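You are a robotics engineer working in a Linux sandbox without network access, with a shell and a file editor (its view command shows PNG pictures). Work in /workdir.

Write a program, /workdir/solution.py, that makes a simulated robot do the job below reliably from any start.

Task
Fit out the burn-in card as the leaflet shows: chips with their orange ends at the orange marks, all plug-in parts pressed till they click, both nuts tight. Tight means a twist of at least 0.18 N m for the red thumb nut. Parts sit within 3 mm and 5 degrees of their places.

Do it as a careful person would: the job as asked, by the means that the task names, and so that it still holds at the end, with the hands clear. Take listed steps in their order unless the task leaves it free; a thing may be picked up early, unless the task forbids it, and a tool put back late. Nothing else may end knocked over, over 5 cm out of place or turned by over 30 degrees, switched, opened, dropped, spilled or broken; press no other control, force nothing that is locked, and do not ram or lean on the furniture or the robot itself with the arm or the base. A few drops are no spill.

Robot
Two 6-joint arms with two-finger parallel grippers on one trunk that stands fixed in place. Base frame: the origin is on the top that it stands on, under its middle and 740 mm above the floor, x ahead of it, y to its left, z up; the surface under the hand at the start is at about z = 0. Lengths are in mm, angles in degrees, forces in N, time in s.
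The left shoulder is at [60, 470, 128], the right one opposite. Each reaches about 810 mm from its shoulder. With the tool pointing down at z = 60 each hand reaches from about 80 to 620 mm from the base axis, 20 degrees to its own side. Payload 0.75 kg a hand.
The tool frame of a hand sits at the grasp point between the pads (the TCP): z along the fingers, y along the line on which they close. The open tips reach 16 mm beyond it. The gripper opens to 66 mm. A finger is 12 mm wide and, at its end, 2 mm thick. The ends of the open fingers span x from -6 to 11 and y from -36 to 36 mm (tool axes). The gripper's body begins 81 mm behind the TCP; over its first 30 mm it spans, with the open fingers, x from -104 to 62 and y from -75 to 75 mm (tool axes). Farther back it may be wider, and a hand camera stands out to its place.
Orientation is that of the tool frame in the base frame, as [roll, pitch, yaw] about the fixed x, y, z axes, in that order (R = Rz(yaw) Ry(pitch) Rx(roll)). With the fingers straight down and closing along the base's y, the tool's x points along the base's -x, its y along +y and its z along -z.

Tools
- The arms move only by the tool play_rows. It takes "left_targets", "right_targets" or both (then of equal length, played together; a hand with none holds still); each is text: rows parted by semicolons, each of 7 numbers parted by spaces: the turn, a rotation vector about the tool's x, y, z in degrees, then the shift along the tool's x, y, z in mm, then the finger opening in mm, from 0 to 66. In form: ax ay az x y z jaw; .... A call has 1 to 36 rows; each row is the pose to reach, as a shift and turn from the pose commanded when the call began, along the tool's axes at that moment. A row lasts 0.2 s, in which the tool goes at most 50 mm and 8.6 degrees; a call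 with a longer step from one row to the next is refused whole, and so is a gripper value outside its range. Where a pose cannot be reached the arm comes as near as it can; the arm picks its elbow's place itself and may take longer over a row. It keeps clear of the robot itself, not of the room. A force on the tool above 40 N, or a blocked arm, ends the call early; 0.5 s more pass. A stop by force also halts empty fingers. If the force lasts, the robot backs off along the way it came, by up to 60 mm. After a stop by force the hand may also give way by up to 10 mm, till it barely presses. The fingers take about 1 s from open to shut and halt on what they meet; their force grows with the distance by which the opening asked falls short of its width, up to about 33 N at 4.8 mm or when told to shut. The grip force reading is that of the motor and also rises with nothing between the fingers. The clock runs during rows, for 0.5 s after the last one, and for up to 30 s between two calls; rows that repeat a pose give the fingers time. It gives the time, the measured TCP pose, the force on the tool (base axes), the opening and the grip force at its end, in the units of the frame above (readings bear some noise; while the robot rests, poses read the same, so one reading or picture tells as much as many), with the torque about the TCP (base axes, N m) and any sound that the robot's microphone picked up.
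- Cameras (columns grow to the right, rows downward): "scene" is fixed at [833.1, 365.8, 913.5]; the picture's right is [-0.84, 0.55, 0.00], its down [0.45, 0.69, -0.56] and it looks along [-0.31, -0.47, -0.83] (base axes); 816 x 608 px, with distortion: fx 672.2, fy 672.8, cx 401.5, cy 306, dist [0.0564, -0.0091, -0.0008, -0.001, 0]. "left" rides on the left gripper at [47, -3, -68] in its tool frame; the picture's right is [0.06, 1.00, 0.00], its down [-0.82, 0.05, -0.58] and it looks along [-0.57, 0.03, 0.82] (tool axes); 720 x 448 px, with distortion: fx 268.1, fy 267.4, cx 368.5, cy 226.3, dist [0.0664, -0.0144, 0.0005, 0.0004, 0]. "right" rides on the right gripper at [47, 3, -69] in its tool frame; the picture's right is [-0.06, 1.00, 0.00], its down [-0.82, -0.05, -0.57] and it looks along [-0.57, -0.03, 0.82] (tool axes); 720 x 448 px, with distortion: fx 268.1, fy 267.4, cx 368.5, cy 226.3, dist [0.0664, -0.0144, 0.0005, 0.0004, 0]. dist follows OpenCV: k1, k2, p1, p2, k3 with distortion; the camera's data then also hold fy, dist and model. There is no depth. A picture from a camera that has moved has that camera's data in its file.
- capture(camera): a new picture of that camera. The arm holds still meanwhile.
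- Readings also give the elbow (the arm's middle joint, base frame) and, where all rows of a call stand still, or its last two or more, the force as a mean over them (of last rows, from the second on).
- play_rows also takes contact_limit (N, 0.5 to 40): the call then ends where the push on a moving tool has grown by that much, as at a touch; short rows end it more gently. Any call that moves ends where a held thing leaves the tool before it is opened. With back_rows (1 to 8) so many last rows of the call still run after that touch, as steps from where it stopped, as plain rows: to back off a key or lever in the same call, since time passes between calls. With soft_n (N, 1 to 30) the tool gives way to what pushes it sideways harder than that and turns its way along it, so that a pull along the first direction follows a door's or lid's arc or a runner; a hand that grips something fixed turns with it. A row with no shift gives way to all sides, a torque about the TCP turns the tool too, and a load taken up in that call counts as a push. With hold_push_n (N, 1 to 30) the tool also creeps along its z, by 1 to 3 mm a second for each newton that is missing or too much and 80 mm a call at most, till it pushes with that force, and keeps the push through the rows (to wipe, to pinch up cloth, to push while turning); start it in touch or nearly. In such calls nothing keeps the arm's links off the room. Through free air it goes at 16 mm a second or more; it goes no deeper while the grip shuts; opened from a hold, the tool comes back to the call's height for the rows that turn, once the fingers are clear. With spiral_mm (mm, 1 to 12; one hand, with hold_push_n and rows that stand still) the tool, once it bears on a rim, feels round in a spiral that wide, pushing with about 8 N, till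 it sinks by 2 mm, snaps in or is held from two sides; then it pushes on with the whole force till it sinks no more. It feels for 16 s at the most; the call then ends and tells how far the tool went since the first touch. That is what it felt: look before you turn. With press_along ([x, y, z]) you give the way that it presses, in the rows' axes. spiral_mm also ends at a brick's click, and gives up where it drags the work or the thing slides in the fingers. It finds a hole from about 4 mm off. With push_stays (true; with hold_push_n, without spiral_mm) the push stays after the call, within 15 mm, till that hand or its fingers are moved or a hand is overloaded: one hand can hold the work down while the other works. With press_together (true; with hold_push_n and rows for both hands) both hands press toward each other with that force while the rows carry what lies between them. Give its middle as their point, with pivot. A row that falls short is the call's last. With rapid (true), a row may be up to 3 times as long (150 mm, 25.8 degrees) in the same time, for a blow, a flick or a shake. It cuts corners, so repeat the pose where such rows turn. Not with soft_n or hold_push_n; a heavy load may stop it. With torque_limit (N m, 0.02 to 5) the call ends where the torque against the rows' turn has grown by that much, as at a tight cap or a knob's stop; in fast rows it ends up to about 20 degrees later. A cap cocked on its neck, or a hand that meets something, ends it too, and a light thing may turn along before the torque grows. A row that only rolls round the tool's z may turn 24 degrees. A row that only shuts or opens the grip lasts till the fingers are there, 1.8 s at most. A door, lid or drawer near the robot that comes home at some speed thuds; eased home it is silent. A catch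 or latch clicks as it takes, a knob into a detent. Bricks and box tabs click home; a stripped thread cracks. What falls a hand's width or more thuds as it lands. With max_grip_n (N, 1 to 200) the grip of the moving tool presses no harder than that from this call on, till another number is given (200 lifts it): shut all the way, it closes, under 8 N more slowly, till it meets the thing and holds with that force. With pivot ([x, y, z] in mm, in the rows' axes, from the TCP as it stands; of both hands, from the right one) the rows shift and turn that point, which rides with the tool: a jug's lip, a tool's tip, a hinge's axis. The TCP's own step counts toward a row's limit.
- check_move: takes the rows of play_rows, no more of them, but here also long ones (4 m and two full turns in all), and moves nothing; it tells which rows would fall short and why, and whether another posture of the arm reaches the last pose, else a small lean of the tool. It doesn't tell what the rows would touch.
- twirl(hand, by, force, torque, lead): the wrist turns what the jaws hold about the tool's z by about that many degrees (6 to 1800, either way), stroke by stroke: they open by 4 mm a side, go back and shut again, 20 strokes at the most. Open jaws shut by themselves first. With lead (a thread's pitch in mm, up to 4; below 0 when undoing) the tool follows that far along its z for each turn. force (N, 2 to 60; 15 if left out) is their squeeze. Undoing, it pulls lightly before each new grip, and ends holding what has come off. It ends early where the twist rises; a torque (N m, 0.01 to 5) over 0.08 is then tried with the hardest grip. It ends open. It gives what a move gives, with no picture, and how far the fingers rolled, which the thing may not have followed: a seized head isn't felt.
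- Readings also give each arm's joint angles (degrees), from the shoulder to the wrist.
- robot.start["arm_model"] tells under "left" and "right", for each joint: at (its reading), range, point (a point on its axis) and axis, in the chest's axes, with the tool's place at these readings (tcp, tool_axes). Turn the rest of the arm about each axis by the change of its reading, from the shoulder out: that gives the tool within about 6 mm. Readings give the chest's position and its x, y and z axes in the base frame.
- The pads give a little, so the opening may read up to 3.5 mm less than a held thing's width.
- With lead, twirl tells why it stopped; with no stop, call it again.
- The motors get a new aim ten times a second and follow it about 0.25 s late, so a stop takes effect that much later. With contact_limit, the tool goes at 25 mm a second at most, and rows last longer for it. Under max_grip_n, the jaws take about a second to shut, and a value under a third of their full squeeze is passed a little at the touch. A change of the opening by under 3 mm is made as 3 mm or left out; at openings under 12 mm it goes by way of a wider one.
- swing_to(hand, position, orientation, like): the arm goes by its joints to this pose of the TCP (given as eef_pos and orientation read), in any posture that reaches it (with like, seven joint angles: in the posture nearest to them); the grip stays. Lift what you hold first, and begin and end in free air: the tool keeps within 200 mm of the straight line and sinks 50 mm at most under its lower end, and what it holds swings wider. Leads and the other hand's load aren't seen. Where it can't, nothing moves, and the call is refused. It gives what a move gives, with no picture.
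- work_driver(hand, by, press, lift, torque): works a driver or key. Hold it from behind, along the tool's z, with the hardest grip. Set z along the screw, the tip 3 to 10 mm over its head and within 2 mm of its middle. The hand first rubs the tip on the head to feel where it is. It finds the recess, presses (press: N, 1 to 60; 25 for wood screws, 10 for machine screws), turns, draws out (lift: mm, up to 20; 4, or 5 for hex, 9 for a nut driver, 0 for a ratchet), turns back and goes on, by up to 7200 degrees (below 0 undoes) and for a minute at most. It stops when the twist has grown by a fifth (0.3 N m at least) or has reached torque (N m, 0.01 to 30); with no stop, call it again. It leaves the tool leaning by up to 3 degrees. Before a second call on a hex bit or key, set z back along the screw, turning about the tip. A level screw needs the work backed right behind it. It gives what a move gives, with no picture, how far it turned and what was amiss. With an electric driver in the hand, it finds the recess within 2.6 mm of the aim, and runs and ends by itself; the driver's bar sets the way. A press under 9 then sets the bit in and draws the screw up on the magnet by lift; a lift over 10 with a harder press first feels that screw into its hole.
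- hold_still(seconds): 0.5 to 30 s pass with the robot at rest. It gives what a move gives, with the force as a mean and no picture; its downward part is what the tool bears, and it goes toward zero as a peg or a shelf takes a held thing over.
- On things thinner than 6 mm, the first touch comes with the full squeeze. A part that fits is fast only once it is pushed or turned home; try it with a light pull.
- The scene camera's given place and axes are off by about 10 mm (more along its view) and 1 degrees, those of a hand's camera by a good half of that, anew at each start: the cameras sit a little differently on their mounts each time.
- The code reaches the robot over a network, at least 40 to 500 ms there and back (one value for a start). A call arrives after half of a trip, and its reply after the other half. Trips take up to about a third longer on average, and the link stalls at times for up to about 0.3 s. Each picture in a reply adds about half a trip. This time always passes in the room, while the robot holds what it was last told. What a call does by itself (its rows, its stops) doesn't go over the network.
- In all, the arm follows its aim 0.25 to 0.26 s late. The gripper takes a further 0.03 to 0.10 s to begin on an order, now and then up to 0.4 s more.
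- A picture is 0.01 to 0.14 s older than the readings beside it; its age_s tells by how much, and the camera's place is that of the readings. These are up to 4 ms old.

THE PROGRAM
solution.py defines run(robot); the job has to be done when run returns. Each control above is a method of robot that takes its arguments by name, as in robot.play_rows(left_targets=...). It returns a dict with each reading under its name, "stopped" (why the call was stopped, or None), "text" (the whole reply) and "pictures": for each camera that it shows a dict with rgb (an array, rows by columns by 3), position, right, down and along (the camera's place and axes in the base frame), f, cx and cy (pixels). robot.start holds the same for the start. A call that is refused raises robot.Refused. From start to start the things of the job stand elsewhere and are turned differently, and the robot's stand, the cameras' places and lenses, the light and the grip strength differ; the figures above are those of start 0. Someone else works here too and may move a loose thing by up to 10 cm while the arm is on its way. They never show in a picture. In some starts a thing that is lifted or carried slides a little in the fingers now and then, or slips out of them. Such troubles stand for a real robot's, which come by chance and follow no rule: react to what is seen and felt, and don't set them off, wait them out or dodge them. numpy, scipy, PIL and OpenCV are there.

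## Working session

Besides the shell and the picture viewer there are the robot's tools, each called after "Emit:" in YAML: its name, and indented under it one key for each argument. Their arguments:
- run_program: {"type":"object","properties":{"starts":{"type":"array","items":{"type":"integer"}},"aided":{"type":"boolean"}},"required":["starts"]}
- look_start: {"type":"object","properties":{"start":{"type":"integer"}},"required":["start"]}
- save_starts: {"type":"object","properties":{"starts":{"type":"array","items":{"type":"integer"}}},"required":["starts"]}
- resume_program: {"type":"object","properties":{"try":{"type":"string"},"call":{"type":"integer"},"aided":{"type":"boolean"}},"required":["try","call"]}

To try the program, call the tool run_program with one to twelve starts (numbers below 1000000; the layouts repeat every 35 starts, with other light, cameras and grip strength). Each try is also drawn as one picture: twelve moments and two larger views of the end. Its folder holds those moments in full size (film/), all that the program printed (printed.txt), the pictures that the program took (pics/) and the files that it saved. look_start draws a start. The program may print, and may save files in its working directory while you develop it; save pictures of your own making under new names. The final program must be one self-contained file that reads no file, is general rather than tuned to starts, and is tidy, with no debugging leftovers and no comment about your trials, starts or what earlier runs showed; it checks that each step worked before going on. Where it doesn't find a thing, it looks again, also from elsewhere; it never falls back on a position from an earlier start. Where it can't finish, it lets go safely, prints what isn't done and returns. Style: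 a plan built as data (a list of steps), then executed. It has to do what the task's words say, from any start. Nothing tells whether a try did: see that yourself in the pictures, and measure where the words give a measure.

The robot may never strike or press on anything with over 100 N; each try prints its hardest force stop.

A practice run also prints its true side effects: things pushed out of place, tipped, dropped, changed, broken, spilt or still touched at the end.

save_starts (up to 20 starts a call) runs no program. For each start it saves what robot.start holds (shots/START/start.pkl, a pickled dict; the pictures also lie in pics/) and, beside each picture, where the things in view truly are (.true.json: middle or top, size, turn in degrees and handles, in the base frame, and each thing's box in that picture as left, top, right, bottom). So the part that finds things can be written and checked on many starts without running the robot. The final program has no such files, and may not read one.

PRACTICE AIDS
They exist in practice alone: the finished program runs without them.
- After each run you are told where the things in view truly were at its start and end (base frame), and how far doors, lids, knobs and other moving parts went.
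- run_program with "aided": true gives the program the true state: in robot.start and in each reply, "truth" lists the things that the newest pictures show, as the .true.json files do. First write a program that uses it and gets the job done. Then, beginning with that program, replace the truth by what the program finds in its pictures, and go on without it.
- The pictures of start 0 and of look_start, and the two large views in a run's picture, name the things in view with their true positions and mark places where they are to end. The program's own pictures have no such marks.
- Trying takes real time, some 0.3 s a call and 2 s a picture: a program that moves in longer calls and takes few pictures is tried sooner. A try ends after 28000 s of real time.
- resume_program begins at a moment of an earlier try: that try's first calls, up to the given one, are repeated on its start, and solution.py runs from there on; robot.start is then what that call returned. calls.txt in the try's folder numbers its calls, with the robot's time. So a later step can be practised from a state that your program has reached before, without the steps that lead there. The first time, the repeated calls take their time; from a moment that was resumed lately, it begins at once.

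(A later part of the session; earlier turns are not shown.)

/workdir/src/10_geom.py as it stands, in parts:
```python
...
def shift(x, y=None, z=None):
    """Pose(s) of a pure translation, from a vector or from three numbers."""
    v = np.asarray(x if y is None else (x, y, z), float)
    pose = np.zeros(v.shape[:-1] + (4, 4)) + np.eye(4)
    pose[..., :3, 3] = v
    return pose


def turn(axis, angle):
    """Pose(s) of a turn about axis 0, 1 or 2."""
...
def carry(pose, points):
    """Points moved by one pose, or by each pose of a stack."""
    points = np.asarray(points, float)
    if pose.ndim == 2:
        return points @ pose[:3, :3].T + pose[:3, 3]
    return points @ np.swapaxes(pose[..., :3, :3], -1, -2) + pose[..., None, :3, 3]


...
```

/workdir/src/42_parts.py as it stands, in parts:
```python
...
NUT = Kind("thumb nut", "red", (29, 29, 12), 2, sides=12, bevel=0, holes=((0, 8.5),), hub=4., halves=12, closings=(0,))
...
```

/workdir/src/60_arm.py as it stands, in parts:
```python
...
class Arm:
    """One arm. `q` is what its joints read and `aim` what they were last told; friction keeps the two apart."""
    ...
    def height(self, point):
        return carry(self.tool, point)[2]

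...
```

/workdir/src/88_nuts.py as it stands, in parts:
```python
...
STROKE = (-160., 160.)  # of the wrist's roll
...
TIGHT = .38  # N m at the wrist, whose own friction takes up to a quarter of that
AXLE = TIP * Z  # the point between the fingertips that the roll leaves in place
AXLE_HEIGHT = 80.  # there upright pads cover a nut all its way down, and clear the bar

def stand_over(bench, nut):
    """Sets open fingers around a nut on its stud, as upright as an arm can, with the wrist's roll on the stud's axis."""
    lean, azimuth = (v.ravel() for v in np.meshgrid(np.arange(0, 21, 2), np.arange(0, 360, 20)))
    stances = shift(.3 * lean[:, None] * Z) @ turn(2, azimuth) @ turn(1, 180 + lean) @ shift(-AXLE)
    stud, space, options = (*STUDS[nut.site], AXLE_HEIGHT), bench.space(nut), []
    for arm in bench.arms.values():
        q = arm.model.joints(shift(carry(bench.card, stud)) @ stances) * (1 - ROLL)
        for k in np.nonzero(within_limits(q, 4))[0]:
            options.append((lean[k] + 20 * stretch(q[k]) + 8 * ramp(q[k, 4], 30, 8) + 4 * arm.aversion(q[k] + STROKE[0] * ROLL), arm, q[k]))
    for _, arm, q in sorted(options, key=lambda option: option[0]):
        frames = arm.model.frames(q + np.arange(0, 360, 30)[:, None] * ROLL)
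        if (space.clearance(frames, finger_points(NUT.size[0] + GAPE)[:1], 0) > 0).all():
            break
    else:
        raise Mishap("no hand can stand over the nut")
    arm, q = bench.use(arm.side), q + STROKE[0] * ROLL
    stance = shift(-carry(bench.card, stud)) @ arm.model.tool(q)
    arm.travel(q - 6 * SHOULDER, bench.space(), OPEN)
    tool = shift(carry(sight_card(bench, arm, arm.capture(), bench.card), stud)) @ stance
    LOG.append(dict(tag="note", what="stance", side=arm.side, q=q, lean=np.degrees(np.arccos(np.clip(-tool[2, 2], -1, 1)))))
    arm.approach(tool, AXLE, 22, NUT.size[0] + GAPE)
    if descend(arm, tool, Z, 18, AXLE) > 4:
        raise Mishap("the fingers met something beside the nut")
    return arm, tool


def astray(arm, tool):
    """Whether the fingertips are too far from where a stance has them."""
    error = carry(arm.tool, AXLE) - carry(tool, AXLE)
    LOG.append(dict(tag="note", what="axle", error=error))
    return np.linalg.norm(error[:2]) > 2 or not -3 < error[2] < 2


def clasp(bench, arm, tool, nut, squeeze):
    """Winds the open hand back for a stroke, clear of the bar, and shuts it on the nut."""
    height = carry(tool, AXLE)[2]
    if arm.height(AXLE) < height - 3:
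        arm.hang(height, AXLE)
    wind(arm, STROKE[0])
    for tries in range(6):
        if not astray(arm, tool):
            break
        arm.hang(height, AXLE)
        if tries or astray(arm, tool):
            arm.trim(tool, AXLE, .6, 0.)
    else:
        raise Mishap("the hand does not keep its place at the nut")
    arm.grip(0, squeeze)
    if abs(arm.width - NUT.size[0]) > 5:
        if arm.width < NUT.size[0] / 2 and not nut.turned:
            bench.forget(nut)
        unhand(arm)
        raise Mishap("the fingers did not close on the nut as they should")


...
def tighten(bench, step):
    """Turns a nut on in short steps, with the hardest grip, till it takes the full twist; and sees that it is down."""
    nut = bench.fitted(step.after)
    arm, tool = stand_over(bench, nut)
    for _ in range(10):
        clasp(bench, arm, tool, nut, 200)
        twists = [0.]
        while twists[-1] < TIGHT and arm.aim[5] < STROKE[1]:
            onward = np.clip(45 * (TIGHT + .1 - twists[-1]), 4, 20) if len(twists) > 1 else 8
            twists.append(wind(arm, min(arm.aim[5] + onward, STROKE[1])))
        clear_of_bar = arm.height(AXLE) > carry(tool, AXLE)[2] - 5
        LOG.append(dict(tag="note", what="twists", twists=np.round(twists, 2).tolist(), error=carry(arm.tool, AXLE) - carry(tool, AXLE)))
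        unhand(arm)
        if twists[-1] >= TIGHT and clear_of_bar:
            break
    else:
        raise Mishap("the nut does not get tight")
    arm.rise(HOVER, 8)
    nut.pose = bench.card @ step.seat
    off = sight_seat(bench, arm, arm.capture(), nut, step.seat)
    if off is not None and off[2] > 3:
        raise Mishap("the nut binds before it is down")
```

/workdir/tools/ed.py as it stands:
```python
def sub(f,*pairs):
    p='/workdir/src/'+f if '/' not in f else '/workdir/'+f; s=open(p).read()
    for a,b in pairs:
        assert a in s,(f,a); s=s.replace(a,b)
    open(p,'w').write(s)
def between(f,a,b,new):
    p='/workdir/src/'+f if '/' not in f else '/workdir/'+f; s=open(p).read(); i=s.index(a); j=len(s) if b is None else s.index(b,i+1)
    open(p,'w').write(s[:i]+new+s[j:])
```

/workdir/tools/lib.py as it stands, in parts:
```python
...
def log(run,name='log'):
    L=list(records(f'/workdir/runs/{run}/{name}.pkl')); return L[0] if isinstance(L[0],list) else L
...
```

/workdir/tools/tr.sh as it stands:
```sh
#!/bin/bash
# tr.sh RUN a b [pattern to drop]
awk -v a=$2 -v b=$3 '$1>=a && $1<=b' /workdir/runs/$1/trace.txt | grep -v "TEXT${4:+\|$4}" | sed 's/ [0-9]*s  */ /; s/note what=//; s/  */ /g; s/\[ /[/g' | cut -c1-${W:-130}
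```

Emit:
run_program:
  starts: [65,71,75,42,47,52,54,35,39,44,45,46]
  aided: true

```text
start 65: the program ran to its end; ended at 3116 s after 1948 calls; force stops 0; side effects: none; picture: runs/028_start65/film.png
truly, at the start (base frame, mm): burn-in card middle [475.0, -170.0, 46.0], turned 90.0 degrees; heat sink middle [478.0, -554.0, 22.0], turned 150.0 degrees; heat sink middle [456.0, -465.0, 22.0], turned -101.0 degrees; heat sink middle [552.0, -388.0, 22.0], turned 101.0 degrees; heat sink middle [486.0, -362.0, 22.0], turned -115.0 degrees; clamp bar middle [380.0, 150.0, 21.0], turned 90.0 degrees; chip carrier middle [586.0, -619.0, 8.0], turned -62.0 degrees; chip carrier middle [594.0, -513.0, 16.0], turned 180.0 degrees; chip carrier middle [597.0, -447.0, 16.0], turned 159.0 degrees; chip carrier middle [614.0, -365.0, 16.0], turned 56.0 degrees; yellow load module middle [396.0, -435.0, 17.0], turned 51.0 degrees; white load module middle [328.0, -393.0, 9.0], turned -13.0 degrees; blue load module middle [392.0, -493.0, 17.0], turned -86.0 degrees; orange fuse holder middle [525.0, 117.0, 15.0], turned 93.0 degrees; orange fuse holder middle [484.0, 88.0, 15.0], turned -76.0 degrees; black shorting plug middle [502.0, 175.0, 15.0], turned -176.0 degrees
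truly, at the end (base frame, mm): burn-in card middle [480.0, -159.0, 46.0], turned 86.0 degrees; heat sink middle [430.0, -81.0, 48.0], turned -94.0 degrees; heat sink middle [426.0, -131.0, 48.0], turned -94.0 degrees; heat sink middle [424.0, -181.0, 48.0], turned 86.0 degrees; heat sink middle [420.0, -231.0, 48.0], turned -94.0 degrees; clamp bar middle [425.0, -156.0, 67.0], turned 86.0 degrees; yellow load module middle [483.0, -235.0, 39.0], turned 85.0 degrees; red load module middle [486.0, -185.0, 39.0], turned -94.0 degrees; white load module middle [490.0, -135.0, 39.0], turned -95.0 degrees; blue load module middle [493.0, -85.0, 39.0], turned -95.0 degrees; orange fuse holder middle [540.0, -222.0, 38.0], turned 85.0 degrees; orange fuse holder middle [537.0, -263.0, 38.0], turned -94.0 degrees; black shorting plug middle [543.0, -172.0, 38.0], turned -94.0 degrees; black shorting plug middle [546.0, -130.0, 38.0], turned -94.0 degrees; grey relay middle [551.0, -70.0, 42.0], turned -95.0 degrees; red thumb nut middle [417.0, -273.0, 80.0], turned 58.0 degrees
118 U1 the fingers did not close on the chip as they should
828  at S2 the right arm was  3 (right hand): the held thing left the tool;
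853  at S2 the right arm was  3 (right hand): the held thing left the tool;
877  at S2 the right arm was  3 (right hand): the held thing left the tool;
900  at S2 the right arm was  3 (right hand): the held thing left the tool;
1142 R2 no hand can get at the red load module
FAILED ['tighten the nut at S2'] calls 1948 sim 3115 real 4700 cpu 249

start 71: the program ran to its end; ended at 3336 s after 1962 calls; force stops 0; side effects: none; picture: runs/028_start71/film.png
truly, at the start (base frame, mm): burn-in card middle [475.0, -70.0, 46.0], turned 90.0 degrees; heat sink middle [488.0, -526.0, 21.0], turned 174.0 degrees; heat sink middle [424.0, -296.0, 22.0], turned 71.0 degrees; heat sink middle [544.0, -377.0, 22.0], turned -146.0 degrees; heat sink middle [495.0, -276.0, 22.0], turned 90.0 degrees; clamp bar middle [408.0, 256.0, 21.0], turned 87.0 degrees; chip carrier middle [580.0, -471.0, 16.0], turned 90.0 degrees; chip carrier middle [476.0, -404.0, 16.0], turned -117.0 degrees; chip carrier middle [619.0, -351.0, 16.0], turned -133.0 degrees; chip carrier middle [561.0, -294.0, 16.0], turned 174.0 degrees; yellow load module middle [413.0, -398.0, 17.0], turned 141.0 degrees; red load module middle [410.0, -465.0, 22.0], turned 90.0 degrees; white load module middle [256.0, -403.0, 9.0], turned 0.0 degrees; blue load module middle [369.0, -391.0, 17.0], turned -28.0 degrees; orange fuse holder middle [631.0, 239.0, 15.0], turned 63.0 degrees; orange fuse holder middle [461.0, 268.0, 15.0], turned -75.0 degrees
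truly, at the end (base frame, mm): burn-in card middle [476.0, -71.0, 46.0], turned 90.0 degrees; heat sink middle [422.0, 4.0, 48.0], turned 89.0 degrees; heat sink middle [421.0, -146.0, 48.0], turned 90.0 degrees; heat sink middle [421.0, -46.0, 48.0], turned 90.0 degrees; heat sink middle [421.0, -95.0, 48.0], turned -90.0 degrees; clamp bar middle [421.0, -71.0, 67.0], turned -90.0 degrees; chip carrier middle [421.0, -96.0, 32.0], turned 90.0 degrees; yellow load module middle [484.0, -146.0, 39.0], turned 90.0 degrees; red load module middle [484.0, -96.0, 39.0], turned -90.0 degrees; white load module middle [484.0, -47.0, 39.0], turned -91.0 degrees; blue load module middle [485.0, 4.0, 39.0], turned -90.0 degrees; orange fuse holder middle [540.0, -171.0, 38.0], turned 90.0 degrees; orange fuse holder middle [540.0, -130.0, 38.0], turned 90.0 degrees; black shorting plug middle [540.0, -80.0, 38.0], turned -92.0 degrees; black shorting plug middle [541.0, -37.0, 38.0], turned 89.0 degrees; grey relay middle [540.0, 22.0, 42.0], turned 89.0 degrees
335 U4 the left arm cannot reach that far
ok [] calls 1962 sim 3336 real 4810 cpu 236

start 75: the program ran to its end; ended at 3433 s after 1926 calls; force stops 0; side effects: none; picture: runs/028_start75/film.png
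truly, at the start (base frame, mm): burn-in card middle [475.0, -170.0, 46.0], turned 90.0 degrees; heat sink middle [654.0, -617.0, 19.0], turned -38.0 degrees; heat sink middle [429.0, -535.0, 22.0], turned 80.0 degrees; heat sink middle [495.0, -442.0, 22.0], turned 90.0 degrees; heat sink middle [495.0, -376.0, 22.0], turned 90.0 degrees; clamp bar middle [374.0, 153.0, 21.0], turned 91.0 degrees; chip carrier middle [496.0, -580.0, 16.0], turned 11.0 degrees; chip carrier middle [610.0, -504.0, 16.0], turned -156.0 degrees; chip carrier middle [580.0, -443.0, 16.0], turned 90.0 degrees; chip carrier middle [580.0, -379.0, 16.0], turned 90.0 degrees; yellow load module middle [367.0, -542.0, 17.0], turned 71.0 degrees; red load module middle [365.0, -455.0, 17.0], turned -104.0 degrees; white load module middle [419.0, -454.0, 17.0], turned 16.0 degrees; blue load module middle [299.0, -416.0, 9.0], turned -88.0 degrees; orange fuse holder middle [535.0, -19.0, 7.0], turned -12.0 degrees; orange fuse holder middle [541.0, 219.0, 15.0], turned 78.0 degrees
truly, at the end (base frame, mm): burn-in card middle [475.0, -170.0, 46.0], turned 90.0 degrees; heat sink middle [420.0, -95.0, 48.0], turned 90.0 degrees; heat sink middle [420.0, -146.0, 48.0], turned -90.0 degrees; heat sink middle [420.0, -195.0, 48.0], turned -90.0 degrees; heat sink middle [419.0, -246.0, 48.0], turned 90.0 degrees; clamp bar middle [419.0, -171.0, 67.0], turned -90.0 degrees; chip carrier middle [420.0, -95.0, 32.0], turned 90.0 degrees; chip carrier middle [420.0, -145.0, 32.0], turned 90.0 degrees; yellow load module middle [483.0, -245.0, 39.0], turned 90.0 degrees; red load module middle [483.0, -195.0, 39.0], turned 90.0 degrees; white load module middle [483.0, -145.0, 39.0], turned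 -90.0 degrees; blue load module middle [483.0, -95.0, 39.0], turned -90.0 degrees; orange fuse holder middle [539.0, -270.0, 38.0], turned -91.0 degrees; orange fuse holder middle [539.0, -228.0, 38.0], turned -90.0 degrees; black shorting plug middle [539.0, -178.0, 38.0], turned -90.0 degrees; black shorting plug middle [539.0, -136.0, 38.0], turned -90.0 degrees
163 U2 a part is not where it was
487  sinks the card is not where it was
507  studs the clamp bar is not where it was
1705 J1 the shorting plug is not where it was
ok [] calls 1926 sim 3433 real 4856 cpu 260

start 42: the program ran to its end; ended at 2749 s after 1692 calls; force stops 0; side effects: none; picture: runs/028_start42/film.png
truly, at the start (base frame, mm): burn-in card middle [475.0, -120.0, 46.0], turned 90.0 degrees; heat sink middle [469.0, -543.0, 22.0], turned 86.0 degrees; heat sink middle [464.0, -464.0, 22.0], turned 89.0 degrees; heat sink middle [478.0, -411.0, 22.0], turned 86.0 degrees; heat sink middle [483.0, -346.0, 22.0], turned 86.0 degrees; clamp bar middle [380.0, 190.0, 21.0], turned 90.0 degrees; chip carrier middle [554.0, -546.0, 16.0], turned 86.0 degrees; chip carrier middle [545.0, -480.0, 16.0], turned 20.0 degrees; chip carrier middle [414.0, -546.0, 16.0], turned 148.0 degrees; chip carrier middle [601.0, -347.0, 16.0], turned -126.0 degrees; yellow load module middle [396.0, -482.0, 17.0], turned 175.0 degrees; red load module middle [353.0, -391.0, 17.0], turned 169.0 degrees; white load module middle [303.0, -510.0, 9.0], turned 34.0 degrees; blue load module middle [347.0, -432.0, 17.0], turned -108.0 degrees; orange fuse holder middle [432.0, 306.0, 15.0], turned 151.0 degrees; orange fuse holder middle [444.0, 250.0, 15.0], turned 25.0 degrees
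truly, at the end (base frame, mm): burn-in card middle [472.0, -116.0, 46.0], turned 91.0 degrees; heat sink middle [416.0, -42.0, 48.0], turned -89.0 degrees; heat sink middle [417.0, -92.0, 48.0], turned 91.0 degrees; heat sink middle [418.0, -142.0, 48.0], turned 91.0 degrees; heat sink middle [418.0, -192.0, 48.0], turned 91.0 degrees; clamp bar middle [417.0, -117.0, 67.0], turned 91.0 degrees; yellow load module middle [481.0, -191.0, 39.0], turned 91.0 degrees; red load module middle [480.0, -141.0, 39.0], turned 91.0 degrees; white load module middle [480.0, -91.0, 39.0], turned -90.0 degrees; blue load module middle [479.0, -41.0, 39.0], turned -89.0 degrees; orange fuse holder middle [537.0, -173.0, 38.0], turned -90.0 degrees; orange fuse holder middle [538.0, -215.0, 38.0], turned -90.0 degrees; black shorting plug middle [536.0, -123.0, 38.0], turned -90.0 degrees; black shorting plug middle [536.0, -81.0, 38.0], turned -89.0 degrees; grey relay middle [535.0, -21.0, 42.0], turned -88.0 degrees; red thumb nut middle [419.0, -235.0, 80.0], turned -161.0 degrees
101 U1 the chip is not where it was
ok [] calls 1692 sim 2749 real 4136 cpu 192

start 47: the program ran to its end; ended at 3274 s after 1639 calls; force stops 0; side effects: none; picture: runs/028_start47/film.png
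truly, at the start (base frame, mm): burn-in card middle [425.0, -20.0, 46.0], turned 90.0 degrees; heat sink middle [447.0, -425.0, 22.0], turned 90.0 degrees; heat sink middle [411.0, -362.0, 22.0], turned -90.0 degrees; heat sink middle [447.0, -293.0, 22.0], turned 90.0 degrees; heat sink middle [456.0, -235.0, 22.0], turned -95.0 degrees; clamp bar middle [358.0, 302.0, 21.0], turned 94.0 degrees; chip carrier middle [532.0, -422.0, 16.0], turned 90.0 degrees; chip carrier middle [505.0, -360.0, 16.0], turned 88.0 degrees; chip carrier middle [547.0, -296.0, 16.0], turned 128.0 degrees; chip carrier middle [550.0, -238.0, 16.0], turned 27.0 degrees; yellow load module middle [183.0, -312.0, 9.0], turned 169.0 degrees; red load module middle [242.0, -311.0, 9.0], turned -37.0 degrees; white load module middle [358.0, -389.0, 17.0], turned -20.0 degrees; blue load module middle [197.0, -365.0, 9.0], turned -108.0 degrees; orange fuse holder middle [603.0, 255.0, 15.0], turned 98.0 degrees; orange fuse holder middle [500.0, 351.0, 15.0], turned 16.0 degrees
truly, at the end (base frame, mm): burn-in card middle [425.0, -20.0, 46.0], turned 90.0 degrees; heat sink middle [370.0, 55.0, 48.0], turned 90.0 degrees; heat sink middle [370.0, 4.0, 48.0], turned -90.0 degrees; heat sink middle [370.0, -46.0, 48.0], turned 90.0 degrees; heat sink middle [370.0, -95.0, 48.0], turned -90.0 degrees; clamp bar middle [370.0, -21.0, 67.0], turned -90.0 degrees; chip carrier middle [370.0, -45.0, 32.0], turned 90.0 degrees; yellow load module middle [433.0, -95.0, 39.0], turned 90.0 degrees; red load module middle [433.0, -45.0, 39.0], turned 90.0 degrees; white load module middle [433.0, 5.0, 39.0], turned -90.0 degrees; blue load module middle [433.0, 55.0, 39.0], turned -90.0 degrees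; orange fuse holder middle [489.0, -120.0, 38.0], turned -90.0 degrees; orange fuse holder middle [489.0, -78.0, 38.0], turned -90.0 degrees; black shorting plug middle [489.0, -28.0, 38.0], turned 91.0 degrees; black shorting plug middle [489.0, 14.0, 38.0], turned 90.0 degrees; grey relay middle [489.0, 73.0, 42.0], turned 90.0 degrees
ok [] calls 1639 sim 3274 real 4768 cpu 213

start 52: the program ran to its end; ended at 3785 s after 1907 calls; force stops 0; side effects: none; picture: runs/028_start52/film.png
truly, at the start (base frame, mm): burn-in card middle [425.0, -20.0, 46.0], turned 90.0 degrees; heat sink middle [490.0, -357.0, 22.0], turned -173.0 degrees; heat sink middle [599.0, -391.0, 25.0], turned 55.0 degrees; heat sink middle [390.0, -311.0, 22.0], turned 78.0 degrees; heat sink middle [485.0, -250.0, 22.0], turned 110.0 degrees; clamp bar middle [330.0, 290.0, 21.0], turned 90.0 degrees; chip carrier middle [539.0, -440.0, 16.0], turned 89.0 degrees; chip carrier middle [380.0, -447.0, 16.0], turned 137.0 degrees; chip carrier middle [566.0, -330.0, 16.0], turned -174.0 degrees; chip carrier middle [574.0, -249.0, 16.0], turned 178.0 degrees; yellow load module middle [140.0, -291.0, 9.0], turned -170.0 degrees; red load module middle [210.0, -336.0, 9.0], turned -159.0 degrees; white load module middle [349.0, -356.0, 17.0], turned 66.0 degrees; blue load module middle [209.0, -256.0, 9.0], turned -64.0 degrees; orange fuse holder middle [408.0, 265.0, 15.0], turned -173.0 degrees; orange fuse holder middle [568.0, 247.0, 15.0], turned 99.0 degrees
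truly, at the end (base frame, mm): burn-in card middle [425.0, -20.0, 46.0], turned 90.0 degrees; heat sink middle [370.0, 5.0, 48.0], turned -90.0 degrees; heat sink middle [370.0, 55.0, 48.0], turned 90.0 degrees; heat sink middle [370.0, -95.0, 48.0], turned 90.0 degrees; heat sink middle [370.0, -45.0, 48.0], turned -91.0 degrees; clamp bar middle [370.0, -21.0, 67.0], turned -90.0 degrees; chip carrier middle [370.0, 55.0, 32.0], turned 89.0 degrees; chip carrier middle [370.0, 5.0, 32.0], turned 90.0 degrees; chip carrier middle [370.0, -45.0, 32.0], turned 91.0 degrees; yellow load module middle [433.0, -95.0, 39.0], turned 90.0 degrees; red load module middle [433.0, -45.0, 39.0], turned 91.0 degrees; white load module middle [433.0, 5.0, 39.0], turned -91.0 degrees; blue load module middle [433.0, 55.0, 39.0], turned -91.0 degrees; orange fuse holder middle [489.0, -78.0, 38.0], turned -90.0 degrees; orange fuse holder middle [489.0, -120.0, 38.0], turned 90.0 degrees; black shorting plug middle [489.0, -28.0, 38.0], turned 90.0 degrees
263  of U1 the heat sink is not where it was
1641 J2 the shorting plug does not click into J2
1648 J2 the shorting plug is not where it was
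1871 J2 the shorting plug is not to be found
1905 J2 the shorting plug is not where it was
FAILED ['J2'] calls 1907 sim 3784 real 5436 cpu 357

start 54: the program ran to its end; ended at 2872 s after 1817 calls; force stops 0; side effects: none; picture: runs/028_start54/film.png
truly, at the start (base frame, mm): burn-in card middle [425.0, -20.0, 46.0], turned 90.0 degrees; heat sink middle [338.0, -475.0, 21.0], turned 162.0 degrees; heat sink middle [600.0, -452.0, 21.0], turned 65.0 degrees; heat sink middle [410.0, -360.0, 22.0], turned -87.0 degrees; heat sink middle [472.0, -201.0, 24.0], turned 152.0 degrees; clamp bar middle [330.0, 290.0, 21.0], turned 90.0 degrees; chip carrier middle [498.0, -359.0, 16.0], turned 92.0 degrees; chip carrier middle [557.0, -354.0, 16.0], turned -55.0 degrees; chip carrier middle [439.0, -437.0, 16.0], turned -173.0 degrees; chip carrier middle [560.0, -254.0, 16.0], turned 42.0 degrees; yellow load module middle [264.0, -335.0, 9.0], turned -138.0 degrees; red load module middle [359.0, -378.0, 17.0], turned -38.0 degrees; white load module middle [351.0, -305.0, 17.0], turned -102.0 degrees; blue load module middle [198.0, -293.0, 9.0], turned 89.0 degrees; orange fuse holder middle [603.0, 469.0, 7.0], turned -159.0 degrees; orange fuse holder middle [381.0, 219.0, 15.0], turned -9.0 degrees
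truly, at the end (base frame, mm): burn-in card middle [424.0, -20.0, 46.0], turned 90.0 degrees; heat sink middle [370.0, 6.0, 48.0], turned -90.0 degrees; heat sink middle [369.0, 56.0, 48.0], turned 90.0 degrees; heat sink middle [370.0, -44.0, 48.0], turned -90.0 degrees; heat sink middle [369.0, -95.0, 48.0], turned -90.0 degrees; clamp bar middle [369.0, -20.0, 67.0], turned -90.0 degrees; chip carrier middle [369.0, -45.0, 32.0], turned 90.0 degrees; yellow load module middle [432.0, -95.0, 39.0], turned 90.0 degrees; red load module middle [432.0, -45.0, 39.0], turned 90.0 degrees; white load module middle [432.0, 5.0, 39.0], turned 90.0 degrees; blue load module middle [433.0, 56.0, 39.0], turned -90.0 degrees; orange fuse holder middle [488.0, -78.0, 38.0], turned -90.0 degrees; orange fuse holder middle [488.0, -120.0, 38.0], turned -90.0 degrees; black shorting plug middle [488.0, -28.0, 38.0], turned 90.0 degrees; black shorting plug middle [488.0, 14.0, 38.0], turned 90.0 degrees; grey relay middle [489.0, 74.0, 42.0], turned -90.0 degrees
1438 F1 the left arm cannot reach that far
ok [] calls 1817 sim 2872 real 4406 cpu 228

start 35: the program ran to its end; ended at 2660 s after 1639 calls; force stops 0; side effects: none; picture: runs/028_start35/film.png
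truly, at the start (base frame, mm): burn-in card middle [475.0, -170.0, 46.0], turned 90.0 degrees; heat sink middle [517.0, -514.0, 22.0], turned -102.0 degrees; heat sink middle [612.0, -567.0, 22.0], turned -171.0 degrees; heat sink middle [643.0, -434.0, 25.0], turned 76.0 degrees; heat sink middle [496.0, -366.0, 22.0], turned -97.0 degrees; clamp bar middle [380.0, 140.0, 21.0], turned 90.0 degrees; chip carrier middle [430.0, -514.0, 16.0], turned 126.0 degrees; chip carrier middle [608.0, -504.0, 16.0], turned 175.0 degrees; chip carrier middle [558.0, -456.0, 16.0], turned -65.0 degrees; chip carrier middle [590.0, -375.0, 16.0], turned -26.0 degrees; yellow load module middle [410.0, -445.0, 22.0], turned 90.0 degrees; red load module middle [376.0, -506.0, 17.0], turned -20.0 degrees; white load module middle [288.0, -483.0, 9.0], turned -158.0 degrees; blue load module middle [290.0, -403.0, 9.0], turned 105.0 degrees; orange fuse holder middle [451.0, 219.0, 15.0], turned 166.0 degrees; orange fuse holder middle [435.0, 119.0, 15.0], turned -63.0 degrees
truly, at the end (base frame, mm): burn-in card middle [474.0, -170.0, 46.0], turned 90.0 degrees; heat sink middle [420.0, -145.0, 48.0], turned -90.0 degrees; heat sink middle [419.0, -95.0, 48.0], turned -91.0 degrees; heat sink middle [420.0, -195.0, 48.0], turned 90.0 degrees; heat sink middle [419.0, -246.0, 48.0], turned -90.0 degrees; clamp bar middle [419.0, -171.0, 67.0], turned 90.0 degrees; yellow load module middle [482.0, -245.0, 39.0], turned 90.0 degrees; red load module middle [482.0, -195.0, 39.0], turned 90.0 degrees; white load module middle [482.0, -145.0, 39.0], turned 90.0 degrees; blue load module middle [483.0, -96.0, 39.0], turned -90.0 degrees; orange fuse holder middle [538.0,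 -228.0, 38.0], turned -90.0 degrees; orange fuse holder middle [538.0, -271.0, 38.0], turned -90.0 degrees; black shorting plug middle [539.0, -178.0, 38.0], turned -90.0 degrees; black shorting plug middle [538.0, -136.0, 38.0], turned -90.0 degrees; grey relay middle [539.0, -76.0, 42.0], turned -90.0 degrees; red thumb nut middle [419.0, -288.0, 80.0], turned -130.0 degrees
77 U1 the chip is not where it was
ok [] calls 1639 sim 2659 real 4094 cpu 180

start 39: the program ran to its end; ended at 3493 s after 1992 calls; force stops 0; side effects: none; picture: runs/028_start39/film.png
truly, at the start (base frame, mm): burn-in card middle [475.0, -70.0, 46.0], turned 90.0 degrees; heat sink middle [460.0, -523.0, 21.0], turned -166.0 degrees; heat sink middle [376.0, -495.0, 24.0], turned -2.0 degrees; heat sink middle [658.0, -380.0, 22.0], turned -59.0 degrees; heat sink middle [578.0, -278.0, 22.0], turned 44.0 degrees; clamp bar middle [380.0, 240.0, 21.0], turned 90.0 degrees; chip carrier middle [573.0, -457.0, 16.0], turned -28.0 degrees; chip carrier middle [580.0, -407.0, 16.0], turned 90.0 degrees; chip carrier middle [440.0, -323.0, 16.0], turned 65.0 degrees; chip carrier middle [495.0, -402.0, 16.0], turned 140.0 degrees; yellow load module middle [397.0, -372.0, 17.0], turned -87.0 degrees; red load module middle [329.0, -284.0, 9.0], turned -85.0 degrees; white load module middle [203.0, -354.0, 9.0], turned 67.0 degrees; blue load module middle [410.0, -405.0, 22.0], turned 90.0 degrees; orange fuse holder middle [449.0, 228.0, 15.0], turned -114.0 degrees; orange fuse holder middle [473.0, 363.0, 15.0], turned -85.0 degrees
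truly, at the end (base frame, mm): burn-in card middle [475.0, -70.0, 46.0], turned 90.0 degrees; heat sink middle [419.0, 5.0, 48.0], turned 90.0 degrees; heat sink middle [420.0, -45.0, 48.0], turned 90.0 degrees; heat sink middle [419.0, -96.0, 48.0], turned 90.0 degrees; heat sink middle [420.0, -145.0, 48.0], turned 90.0 degrees; clamp bar middle [419.0, -70.0, 67.0], turned -90.0 degrees; yellow load module middle [483.0, -145.0, 39.0], turned 90.0 degrees; red load module middle [483.0, -95.0, 39.0], turned 90.0 degrees; white load module middle [483.0, -45.0, 39.0], turned -90.0 degrees; blue load module middle [483.0, 5.0, 39.0], turned 90.0 degrees; orange fuse holder middle [539.0, -170.0, 38.0], turned -91.0 degrees; orange fuse holder middle [539.0, -128.0, 38.0], turned 90.0 degrees; black shorting plug middle [539.0, -78.0, 38.0], turned 91.0 degrees; black shorting plug middle [539.0, -36.0, 38.0], turned -91.0 degrees; grey relay middle [537.0, 24.0, 43.0], turned -90.0 degrees; red thumb nut middle [420.0, -188.0, 80.0], turned 75.0 degrees
ok [] calls 1992 sim 3493 real 4952 cpu 196

start 44: the program ran to its end; ended at 3535 s after 2209 calls; force stops 0; side effects: none; picture: runs/028_start44/film.png
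truly, at the start (base frame, mm): burn-in card middle [475.0, -120.0, 46.0], turned 90.0 degrees; heat sink middle [479.0, -501.0, 22.0], turned -120.0 degrees; heat sink middle [418.0, -548.0, 24.0], turned 0.0 degrees; heat sink middle [486.0, -416.0, 22.0], turned -175.0 degrees; heat sink middle [424.0, -350.0, 22.0], turned -86.0 degrees; clamp bar middle [360.0, 230.0, 21.0], turned 90.0 degrees; chip carrier middle [368.0, -531.0, 16.0], turned -120.0 degrees; chip carrier middle [492.0, -352.0, 16.0], turned 142.0 degrees; chip carrier middle [565.0, -402.0, 16.0], turned 57.0 degrees; chip carrier middle [626.0, -317.0, 16.0], turned -174.0 degrees; yellow load module middle [363.0, -480.0, 17.0], turned -25.0 degrees; red load module middle [220.0, -445.0, 9.0], turned 14.0 degrees; white load module middle [371.0, -336.0, 17.0], turned -179.0 degrees; blue load module middle [297.0, -392.0, 9.0], turned -81.0 degrees; orange fuse holder middle [601.0, 110.0, 15.0], turned 4.0 degrees; orange fuse holder middle [598.0, 148.0, 15.0], turned 63.0 degrees
truly, at the end (base frame, mm): burn-in card middle [477.0, -121.0, 46.0], turned 89.0 degrees; heat sink middle [422.0, -96.0, 48.0], turned -90.0 degrees; heat sink middle [422.0, -46.0, 48.0], turned -91.0 degrees; heat sink middle [421.0, -146.0, 48.0], turned -91.0 degrees; heat sink middle [421.0, -195.0, 48.0], turned -91.0 degrees; clamp bar middle [422.0, -120.0, 67.0], turned -91.0 degrees; yellow load module middle [484.0, -196.0, 39.0], turned 89.0 degrees; red load module middle [484.0, -146.0, 39.0], turned -90.0 degrees; white load module middle [485.0, -96.0, 39.0], turned -91.0 degrees; blue load module middle [486.0, -46.0, 39.0], turned -91.0 degrees; orange fuse holder middle [540.0, -222.0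, 38.0], turned 89.0 degrees; orange fuse holder middle [540.0, -180.0, 38.0], turned 89.0 degrees; black shorting plug middle [541.0, -130.0, 38.0], turned -91.0 degrees; black shorting plug middle [541.0, -88.0, 38.0], turned 89.0 degrees; grey relay middle [542.0, -28.0, 42.0], turned -90.0 degrees; red thumb nut middle [420.0, -239.0, 80.0], turned -134.0 degrees
84 U1 the chip is not where it was
89 U1 the chip is not where it was
992  at S2 the left arm was  3 (left hand): the held thing left the tool; t
1018  at S2 the left arm was  3 (left hand): the held thing left the tool; t
1043  at S2 the left arm was  3 (left hand): the held thing left the tool; t
ok [] calls 2209 sim 3535 real 5210 cpu 231

start 45: the program ran to its end; ended at 2968 s after 1851 calls; force stops 0; side effects: none; picture: runs/028_start45/film.png
truly, at the start (base frame, mm): burn-in card middle [425.0, -20.0, 46.0], turned 90.0 degrees; heat sink middle [446.0, -478.0, 22.0], turned -1.0 degrees; heat sink middle [566.0, -381.0, 22.0], turned -97.0 degrees; heat sink middle [469.0, -299.0, 22.0], turned 92.0 degrees; heat sink middle [453.0, -230.0, 22.0], turned 30.0 degrees; clamp bar middle [359.0, 294.0, 21.0], turned 92.0 degrees; chip carrier middle [533.0, -303.0, 16.0], turned -85.0 degrees; chip carrier middle [408.0, -356.0, 16.0], turned -11.0 degrees; chip carrier middle [589.0, -221.0, 16.0], turned -138.0 degrees; chip carrier middle [520.0, -222.0, 16.0], turned 99.0 degrees; yellow load module middle [341.0, -360.0, 17.0], turned 92.0 degrees; red load module middle [340.0, -307.0, 17.0], turned -101.0 degrees; white load module middle [226.0, -264.0, 9.0], turned 155.0 degrees; blue load module middle [276.0, -328.0, 9.0], turned -71.0 degrees; orange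 fuse holder middle [476.0, 206.0, 15.0], turned 82.0 degrees; orange fuse holder middle [487.0, 263.0, 15.0], turned -53.0 degrees
truly, at the end (base frame, mm): burn-in card middle [425.0, -20.0, 46.0], turned 90.0 degrees; heat sink middle [370.0, 54.0, 48.0], turned 89.0 degrees; heat sink middle [370.0, 4.0, 48.0], turned -90.0 degrees; heat sink middle [370.0, -46.0, 48.0], turned 90.0 degrees; heat sink middle [370.0, -96.0, 48.0], turned 90.0 degrees; clamp bar middle [370.0, -21.0, 67.0], turned -90.0 degrees; chip carrier middle [370.0, -46.0, 32.0], turned 90.0 degrees; yellow load module middle [433.0, -96.0, 39.0], turned 90.0 degrees; red load module middle [433.0, -45.0, 39.0], turned 90.0 degrees; white load module middle [433.0, 5.0, 39.0], turned -90.0 degrees; blue load module middle [433.0, 55.0, 39.0], turned -91.0 degrees; orange fuse holder middle [490.0, -120.0, 38.0], turned 91.0 degrees; orange fuse holder middle [490.0, -78.0, 38.0], turned -89.0 degrees; black shorting plug middle [489.0, -28.0, 38.0], turned 91.0 degrees; black shorting plug middle [489.0, 14.0, 38.0], turned 90.0 degrees; grey relay middle [489.0, 74.0, 42.0], turned 89.0 degrees
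149 U2 the right arm did not get where it was sent
ok [] calls 1851 sim 2967 real 4668 cpu 194

start 46: the program ran to its end; ended at 3472 s after 2080 calls; force stops 0; side effects: none; picture: runs/028_start46/film.png
truly, at the start (base frame, mm): burn-in card middle [475.0, -120.0, 46.0], turned 90.0 degrees; heat sink middle [464.0, -559.0, 25.0], turned -148.0 degrees; heat sink middle [505.0, -487.0, 22.0], turned -55.0 degrees; heat sink middle [431.0, -450.0, 22.0], turned 42.0 degrees; heat sink middle [495.0, -326.0, 22.0], turned 90.0 degrees; clamp bar middle [401.0, 211.0, 21.0], turned 89.0 degrees; chip carrier middle [580.0, -521.0, 16.0], turned 90.0 degrees; chip carrier middle [580.0, -457.0, 16.0], turned 90.0 degrees; chip carrier middle [544.0, -397.0, 16.0], turned -128.0 degrees; chip carrier middle [580.0, -329.0, 16.0], turned 90.0 degrees; yellow load module middle [364.0, -485.0, 17.0], turned 150.0 degrees; red load module middle [410.0, -515.0, 22.0], turned 90.0 degrees; white load module middle [267.0, -418.0, 9.0], turned 114.0 degrees; blue load module middle [209.0, -363.0, 9.0], turned 166.0 degrees; orange fuse holder middle [578.0, 242.0, 15.0], turned -69.0 degrees; orange fuse holder middle [474.0, 109.0, 15.0], turned 37.0 degrees
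truly, at the end (base frame, mm): burn-in card middle [476.0, -121.0, 46.0], turned 90.0 degrees; heat sink middle [421.0, -46.0, 48.0], turned -91.0 degrees; heat sink middle [420.0, -95.0, 48.0], turned -90.0 degrees; heat sink middle [420.0, -146.0, 48.0], turned 90.0 degrees; heat sink middle [420.0, -195.0, 48.0], turned 89.0 degrees; clamp bar middle [420.0, -121.0, 67.0], turned -90.0 degrees; yellow load module middle [484.0, -196.0, 39.0], turned 90.0 degrees; red load module middle [484.0, -146.0, 39.0], turned -90.0 degrees; white load module middle [484.0, -96.0, 39.0], turned -90.0 degrees; blue load module middle [484.0, -46.0, 39.0], turned 90.0 degrees; orange fuse holder middle [539.0, -179.0, 38.0], turned -90.0 degrees; orange fuse holder middle [539.0, -221.0, 38.0], turned 90.0 degrees; black shorting plug middle [540.0, -128.0, 38.0], turned -89.0 degrees; black shorting plug middle [540.0, -87.0, 38.0], turned -90.0 degrees; grey relay middle [540.0, -27.0, 42.0], turned -89.0 degrees; red thumb nut middle [420.0, -238.0, 80.0], turned 103.0 degrees
1192 R4 no hand can get at the blue load module
1893 J2 no hand can get at the shorting plug
ok [] calls 2080 sim 3472 real 4951 cpu 261
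```

```bash
cd /workdir/tools; W=230 ./tr.sh 028_start65 770 905 "card\|STOP" | head -60
```

```text
771 axle error=[-0.3 0.5 0.2]
773 stroke width=28.0 turned=1597.7
776 axle error=[0.3 -0.7 1.9]
778 stroke width=19.5 turned=1780.8
785 stance side=right q=[50.6 35.4 62.9 -4.2 73.4 -160. ] lean=10.0
797 axle error=[-0.6 0.5 0.8]
799 stroke width=28.6 turned=1919.4
802 == tighten the nut at S2
804 stance side=right q=[50.6 36.4 61.3 -4.6 72. -160. ] lean=12.0
815 axle error=[-0.4 -0.6 0.3]
828 MISHAP the right arm was stopped: stopped in row 3 (right hand): the held thing left the tool; the commanded pose is now the measured one
828 == recover
829 == tighten the nut at S2
833 stance side=right q=[50.6 36.4 61.3 -4.6 72. -160. ] lean=12.0
842 axle error=[-0.1 -0.2 -0.7]
853 MISHAP the right arm was stopped: stopped in row 3 (right hand): the held thing left the tool; the commanded pose is now the measured one
853 == recover
854 == tighten the nut at S2
858 stance side=right q=[50.6 36.4 61.3 -4.6 72. -160. ] lean=12.0
870 axle error=[-0.8 -1.6 -0.5]
877 MISHAP the right arm was stopped: stopped in row 3 (right hand): the held thing left the tool; the commanded pose is now the measured one
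877 == recover
878 == tighten the nut at S2
882 stance side=right q=[50.6 36.4 61.3 -4.6 72. -160. ] lean=12.0
895 axle error=[0.6 -0.1 0.1]
900 MISHAP the right arm was stopped: stopped in row 3 (right hand): the held thing left the tool; the commanded pose is now the measured one
900 == recover
901 == tighten the nut at S1
905 stance side=right q=[29.5 14.6 96.3 -2.5 70.6 -160. ] lean=0.0
```

```bash
cd /workdir/tools; cat > t.py <<'E'
from lib import *
def show(run,a,b):
    a0=Arm.__new__(Arm); a0.lags=Arm.LAGS.copy(); T0=None
    for d in log(run,'calls'):
        if a<=d['n']<=b:
            p=carry(d['tool'],AXLE); T0=p if T0 is None else T0
            print(d['n'],d['extra'][:18],'roll %.0f lag %.1f'%(d['q'][5],d['aims'][-1][5]-d['q'][5]),'w %.1f'%d['width'],(p-T0).round(1),d['force'].round(),'tz',d['torque'][2])
show('028_start65',815,828); show('028_start65',893,900); print(); show('028_start44',980,992)
E
python t.py; grep -n "stance\|twists\|MISHAP\|== .*nut" ../runs/028_start44/trace.txt | cut -c1-150 | sed -n '7,30p'
```

```text
815 wind<clasp<tighten roll -160 lag 0.0 w 38.7 [0. 0. 0.] [7. 8. 0.] tz -0.02
816 grip<clasp<tighten roll -160 lag -0.1 w 27.0 [0.2 0.3 0.1] [ 8. 10.  1.] tz 0.0
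817 wind<tighten<run roll -153 lag 0.8 w 26.9 [0.  0.4 0.3] [-3. -3. -0.] tz 0.05
818 wind<tighten<run roll -134 lag 1.0 w 26.9 [-0.2  0.7  0.9] [ 3.  4. -1.] tz 0.05
819 wind<tighten<run roll -117 lag 0.9 w 26.7 [-0.3  0.8  1.3] [5. 7. 1.] tz 0.06
820 wind<tighten<run roll -99 lag 0.7 w 26.7 [-0.2  1.1  1.5] [ 5.  6. -0.] tz 0.02
821 wind<tighten<run roll -79 lag 0.4 w 17.4 [-2.3 -1.   2.7] [3. 4. 3.] tz 0.05
822 wind<tighten<run roll -59 lag 1.2 w 17.4 [-3.1  0.8  3. ] [-2. -2. -7.] tz 0.16
823 wind<tighten<run roll -43 lag 0.8 w 17.3 [-3.3  2.2  3.4] [ 4.  5. -4.] tz 0.17
824 wind<tighten<run roll -24 lag 0.7 w 17.1 [-2.7  4.3  4. ] [ 3.  2. -4.] tz 0.1
825 wind<tighten<run roll -5 lag 0.8 w 16.8 [-1.5  5.8  5.2] [-2. -4. -8.] tz 0.18
826 wind<tighten<run roll 14 lag 0.6 w 7.2 [3.  2.9 6.9] [ 2. -0.  0.] tz 0.11
827 wind<tighten<run roll 35 lag 0.3 w 7.0 [3.9 2.2 7. ] [ 5.  6. -0.] tz 0.05
828 wind<tighten<run roll 55 lag 0.1 w 0.0 [ 5.1  2.  10. ] [5. 7. 2.] tz -0.03
893 ease<step<lower roll -160 lag 0.1 w 39.0 [0. 0. 0.] [-2. -4.  2.] tz 0.03
894 ease<step<lower roll -160 lag 0.1 w 39.0 [ 0.3 -0.  -2.4] [-5. -7.  0.] tz 0.0
895 wind<clasp<tighten roll -160 lag 0.3 w 39.0 [ 0.4  0.4 -2.5] [-2. -3. -1.] tz -0.01
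896 grip<clasp<tighten roll -160 lag 0.3 w 27.0 [ 0.6  0.6 -1.4] [-4. -6.  0.] tz 0.08
897 wind<tighten<run roll -153 lag 0.8 w 26.9 [ 0.7  0.7 -1.3] [-8. -9. -1.] tz 0.1
898 wind<tighten<run roll -136 lag 0.6 w 26.4 [ 1.8  0.7 -0.9] [0. 0. 1.] tz 0.09
899 wind<tighten<run roll -118 lag 0.8 w 17.0 [ 3.4 -3.8  0.1] [ 1. -1.  1.] tz 0.07
900 wind<tighten<run roll -101 lag 0.4 w 0.0 [ 4.7 -4.1  1. ] [11. 12.  6.] tz 0.05

980 wind<tighten<run roll -54 lag 0.5 w 27.0 [0. 0. 0.] [ 6. -8. -1.] tz 0.06
981 wind<tighten<run roll -36 lag 0.7 w 27.0 [-0.1 -0.5  0.3] [ 3. -4. -6.] tz 0.02
982 wind<tighten<run roll -19 lag 0.4 w 26.6 [-0.4 -1.   0.7] [ 1. -2. -5.] tz 0.04
983 wind<tighten<run roll -0 lag 0.7 w 26.6 [-0.8 -1.2  0.9] [-4.  4. -7.] tz 0.1
984 wind<tighten<run roll 16 lag 1.0 w 26.6 [-1.1 -1.3  1.2] [ 5. -7. -2.] tz 0.07
985 wind<tighten<run roll 31 lag 0.7 w 26.6 [-1.6 -1.8  1.5] [-0. -2. -5.] tz 0.05
986 wind<tighten<run roll 49 lag 0.5 w 26.6 [-2.2 -1.7  1.9] [-6.  5. -6.] tz 0.04
987 wind<tighten<run roll 67 lag 1.1 w 26.6 [-2.9 -1.4  1.7] [ 4. -5. -2.] tz 0.05
988 wind<tighten<run roll 81 lag 0.4 w 17.4 [-5.2  1.4  2.3] [-7.  8. -3.] tz 0.05
989 wind<tighten<run roll 100 lag 0.6 w 17.4 [-3.3  3.5  2.3] [  9. -11.   1.] tz 0.04
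990 wind<tighten<run roll 117 lag 1.1 w 17.0 [-1.3  4.1  2.2] [ 5. -8. -4.] tz 0.11
991 wind<tighten<run roll 132 lag 0.3 w 17.0 [0.3 4.2 3.5] [-7.  9. -9.] tz 0.05
992 wind<tighten<run roll 152 lag 0.4 w 0.0 [1.7 4.8 6.9] [ 4. -5.  1.] tz -0.04
277:802 1297s == run the nut at S2 down
279:807 1307s   note what=stance side=left q=[ -52.1   45.8   44.    -1.7   80.3 -160. ] lean=10.0
285:826 1338s   note what=stance side=left q=[ -52.1   45.8   44.    -1.7   80.3 -160. ] lean=10.0
294:863 1396s   note what=stance side=left q=[ -52.1   45.8   44.    -1.7   80.3 -160. ] lean=10.0
302:888 1439s   note what=stance side=left q=[ -52.1   45.8   44.    -1.7   80.3 -160. ] lean=10.0
310:913 1477s   note what=stance side=left q=[ -52.1   45.8   44.    -1.7   80.3 -160. ] lean=10.0
321:951 1541s == tighten the nut at S2
323:954 1550s   note what=stance side=left q=[ -52.1   45.8   44.    -1.7   80.3 -160. ] lean=10.0
329:992 1601s MISHAP the left arm was stopped: stopped in row 3 (left hand): the held thing left the tool; the commanded pose is now the measured one
331:993 1603s == tighten the nut at S2
333:998 1616s   note what=stance side=left q=[ -52.1   45.8   44.    -1.7   80.3 -160. ] lean=10.0
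339:1018 1643s MISHAP the left arm was stopped: stopped in row 3 (left hand): the held thing left the tool; the commanded pose is now the measured one
341:1019 1645s == tighten the nut at S2
343:1023 1651s   note what=stance side=left q=[ -52.1   45.8   44.    -1.7   80.3 -160. ] lean=10.0
347:1043 1679s MISHAP the left arm was stopped: stopped in row 3 (left hand): the held thing left the tool; the commanded pose is now the measured one
349:1044 1681s == tighten the nut at S2
351:1048 1686s   note what=stance side=left q=[ -52.1   45.8   44.    -1.7   80.3 -160. ] lean=10.0
353:1064 1708s   note what=twists twists=[0.0, 0.36, 0.39] error=[ 0.6 -1.5 -3.9]
356:1068 1712s == tighten the nut at S1
358:1073 1726s   note what=stance side=right q=[  34.7   17.8   91.7   -4.6   70.7 -160. ] lean=0.0
360:1103 1764s   note what=twists twists=[0.0, 0.08, 0.16, 0.18, 0.14, 0.11, 0.13, 0.16, 0.19, 0.21, 0.17, 0.22, 0.21, 0.26, 0.26, 0.23, 0.28, 0.26, 0
363:1107 1767s == retighten the nut at S2
365:1112 1777s   note what=stance side=left q=[ -52.1   45.8   44.    -1.7   80.3 -160. ] lean=10.0
367:1135 1810s   note what=twists twists=[0.0, 0.15, 0.68] error=[-0.   1.2  0.1]
```

```bash
cd /workdir/tools; cat > e_.py <<'E'
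from ed import *
sub('88_nuts.py',('''AXLE_HEIGHT = 80.  # there upright pads cover a nut all its way down, and clear the bar''','''AXLE_HEIGHT = 79.5  # there the pads cover a nut all its way down, and clear the bar'''),
('''np.arange(0, 21, 2)''','''np.arange(0, 17, 2)'''),
('''shift(.3 * lean[:, None] * Z) @ turn(2, azimuth)''','''shift(.3 * (lean[:, None] - 10).clip(0) * Z) @ turn(2, azimuth)'''),
('not -3 < error[2] < 2','not -2.5 < error[2] < 1.5'),
('''    if arm.height(AXLE) < height - 3:''','''    if arm.height(AXLE) < height - 2.5:'''),
('''        while twists[-1] < TIGHT and arm.aim[5] < STROKE[1]:''','''        while (holding := arm.width > NUT.size[0] - 5) and twists[-1] < TIGHT and arm.aim[5] < STROKE[1]:'''),
('''        clear_of_bar = arm.height(AXLE) > carry(tool, AXLE)[2] - 5
''','''        clear_of_bar = arm.height(AXLE) > carry(tool, AXLE)[2] - 4
'''),
('''        if twists[-1] >= TIGHT and clear_of_bar:''','''        if twists[-1] >= TIGHT and holding and clear_of_bar:'''))
E
python e_.py; awk '/== relay at K1/{c++} c>=1' ../runs/028_start39/trace.txt | grep -v "card\|refit\|label" | cut -c1-150 | head -32; grep -h "twists=" ../runs/028*/trace.txt | sed 's/.*error=//' | awk '{print $NF}' | tr -d ']' | sort -n | tr '\n' ' '
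```

```text
1647 2878s == relay at K1
1660 2910s move relay [615.7 328.1  18.8] z [1.  0.2 0. ] left w30 [ 0.  3. -3.] 15>15 c4.6 [295.  319.   10.8]
1676 2938s   note what=pick error=[-0.9 -1.  -0.5  0.1 -0.2 -0.2] depth=15.4
1680 2945s   hold [-0.1  0.1  0.2  0.  -0.2 -0.5] [-0.1  0.1  0.2  0.  -0.2 -0.5] [(49, 54), (49, 54)]
1687 2957s   down error=[-0.8  0.5 -0.7 -0.   0.1 -0.4] left=-0.7
1694 2967s move relay [294.3 319.7  10.8] z [-0. -1.  0.] left w30 [-0. -3.  2.] 45>45 c4.3 [295. 319.  17.]
1710 2997s   note what=pick error=[-0.8  0.9  0.7 -0.3 -0.3  0.8] depth=17.4
1714 3006s   hold [ 1.2  0.1 -1.5 -0.3 -0.7  0.3] [ 1.2  0.1 -1.5 -0.3 -0.8  0.3] [(38, 42), (38, 42)]
1722 3020s   down error=[ 0.3  0.6 -1.   1.1 -0.  -0.6] left=-0.9
1727 3027s move relay [295.7 318.   17. ] z [-0. -0.  1.] left w22 [-3.  0. -3.] 45>45 c2.2 final
1746 3060s   note what=pick error=[ 2.1  0.   1.8 -0.7 -1.2 -0.2] depth=23.4
1750 3067s   hold [ 0.3 -0.  -0.  -0.1 -0.  -0. ] [ 0.3 -0.  -0.  -0.1 -0.  -0. ] [(31, 34), (31, 34)]
1757 3076s   hold [ 0.3  0.   0.1 -0.1  0.1 -0.1] [ 0.2 -0.  -0.9 -0.1 -1.5  0. ] [(32, 34), (34, 37)]
1761 3083s   line hop=(0, 0) error=[ 0.3 -0.5  4.2  0.1 -0.3 -0.3]
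1765 3090s   touch below=1.4 error=[-0.3  0.4 -1.4  0.   0.5 -0.3]
1767 3091s   hold [ 0.4 -0.   0.1  0.   0.2 -0.1] [ 0.4  0.   0.1  0.   0.3 -0.1] [(34, 34), (34, 34)]
1767 3091s   touch below=2.2 corner=2.0 error=[-0.3  0.6 -2.2 -0.2  0.7 -0.3] clicked=False
1768 3094s   press force=14 strayed=[-0.  -0.2 -1. ] read=[10.  -8.1 18.7] clicked=False
1769 3095s   press force=18 strayed=[ 0.  -0.3 -1.5] read=[-1.7 -0.5 19.7] clicked=False
1770 3097s   press force=21 strayed=[ 0.  -0.3 -1.9] read=[-5.7  3.  24.2] clicked=False
1771 3099s   press force=24 strayed=[-0.2 -0.1 -2.5] read=[-8.   2.5 26.5] clicked=False
1771 3099s   note what=pressed left=2.8 clicked=False
1786 3130s   note what=tamp over=3.8 lean=30.2
1787 3131s   press force=12 strayed=[ 0.   0.1 -0.3] read=[ 6.6 -6.5 18. ] clicked=False
1788 3132s   press force=18 strayed=[-3.7 -1.  -2.2] read=[ 1.7 -2.3 24.3] clicked=False
1796 3145s   note what=tamp over=2.4 lean=30.2
1797 3146s TEXT play_rows ['heard: snap']
1797 3146s   press force=12 strayed=[-0.4  1.3 -0.7] read=[ 9.5 -9.2 18.9] clicked=True
1799 3150s == shorting plug at J1
1803 3156s move shorting plug [574.  263.2  21. ] z [-0. -0.  1.] left w24 [ 0.  0. -3.] 0>0 c2.5 [325.   0.  13.]
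1825 3193s   note what=pick error=[ 1.  -0.1  0.5  0.3 -0.8 -0.2] depth=15.9
1829 3201s   hold [ 0.2  0.1  1.6 -0.2  1.7 -0. ] [ 0.8  0.1  2.  -0.  -1.5 -0.1] [(25, 38), (26, 27)]
-3.9 -3.3 -3.2 -2.9 -2.9 -2.8 -2.8 -2.7 -2.5 -2.5 -2.3 -2.2 -1.5 -1.4 -1.4 -1.3 -1.2 -1.1 -0.9 -0.9 -0.9 -0.8 -0.7 -0.7 -0.6 -0.5 -0.5 -0.5 -0.4 -0.4 -0.3 -0.3 -0.2 -0.1   0.1 0.1 0.1 0.1 0.3 0.3 0.3 0.4 0.5 0.5 0.7 0.8 0.9 1.2 1.3 1.3 3.4 
```

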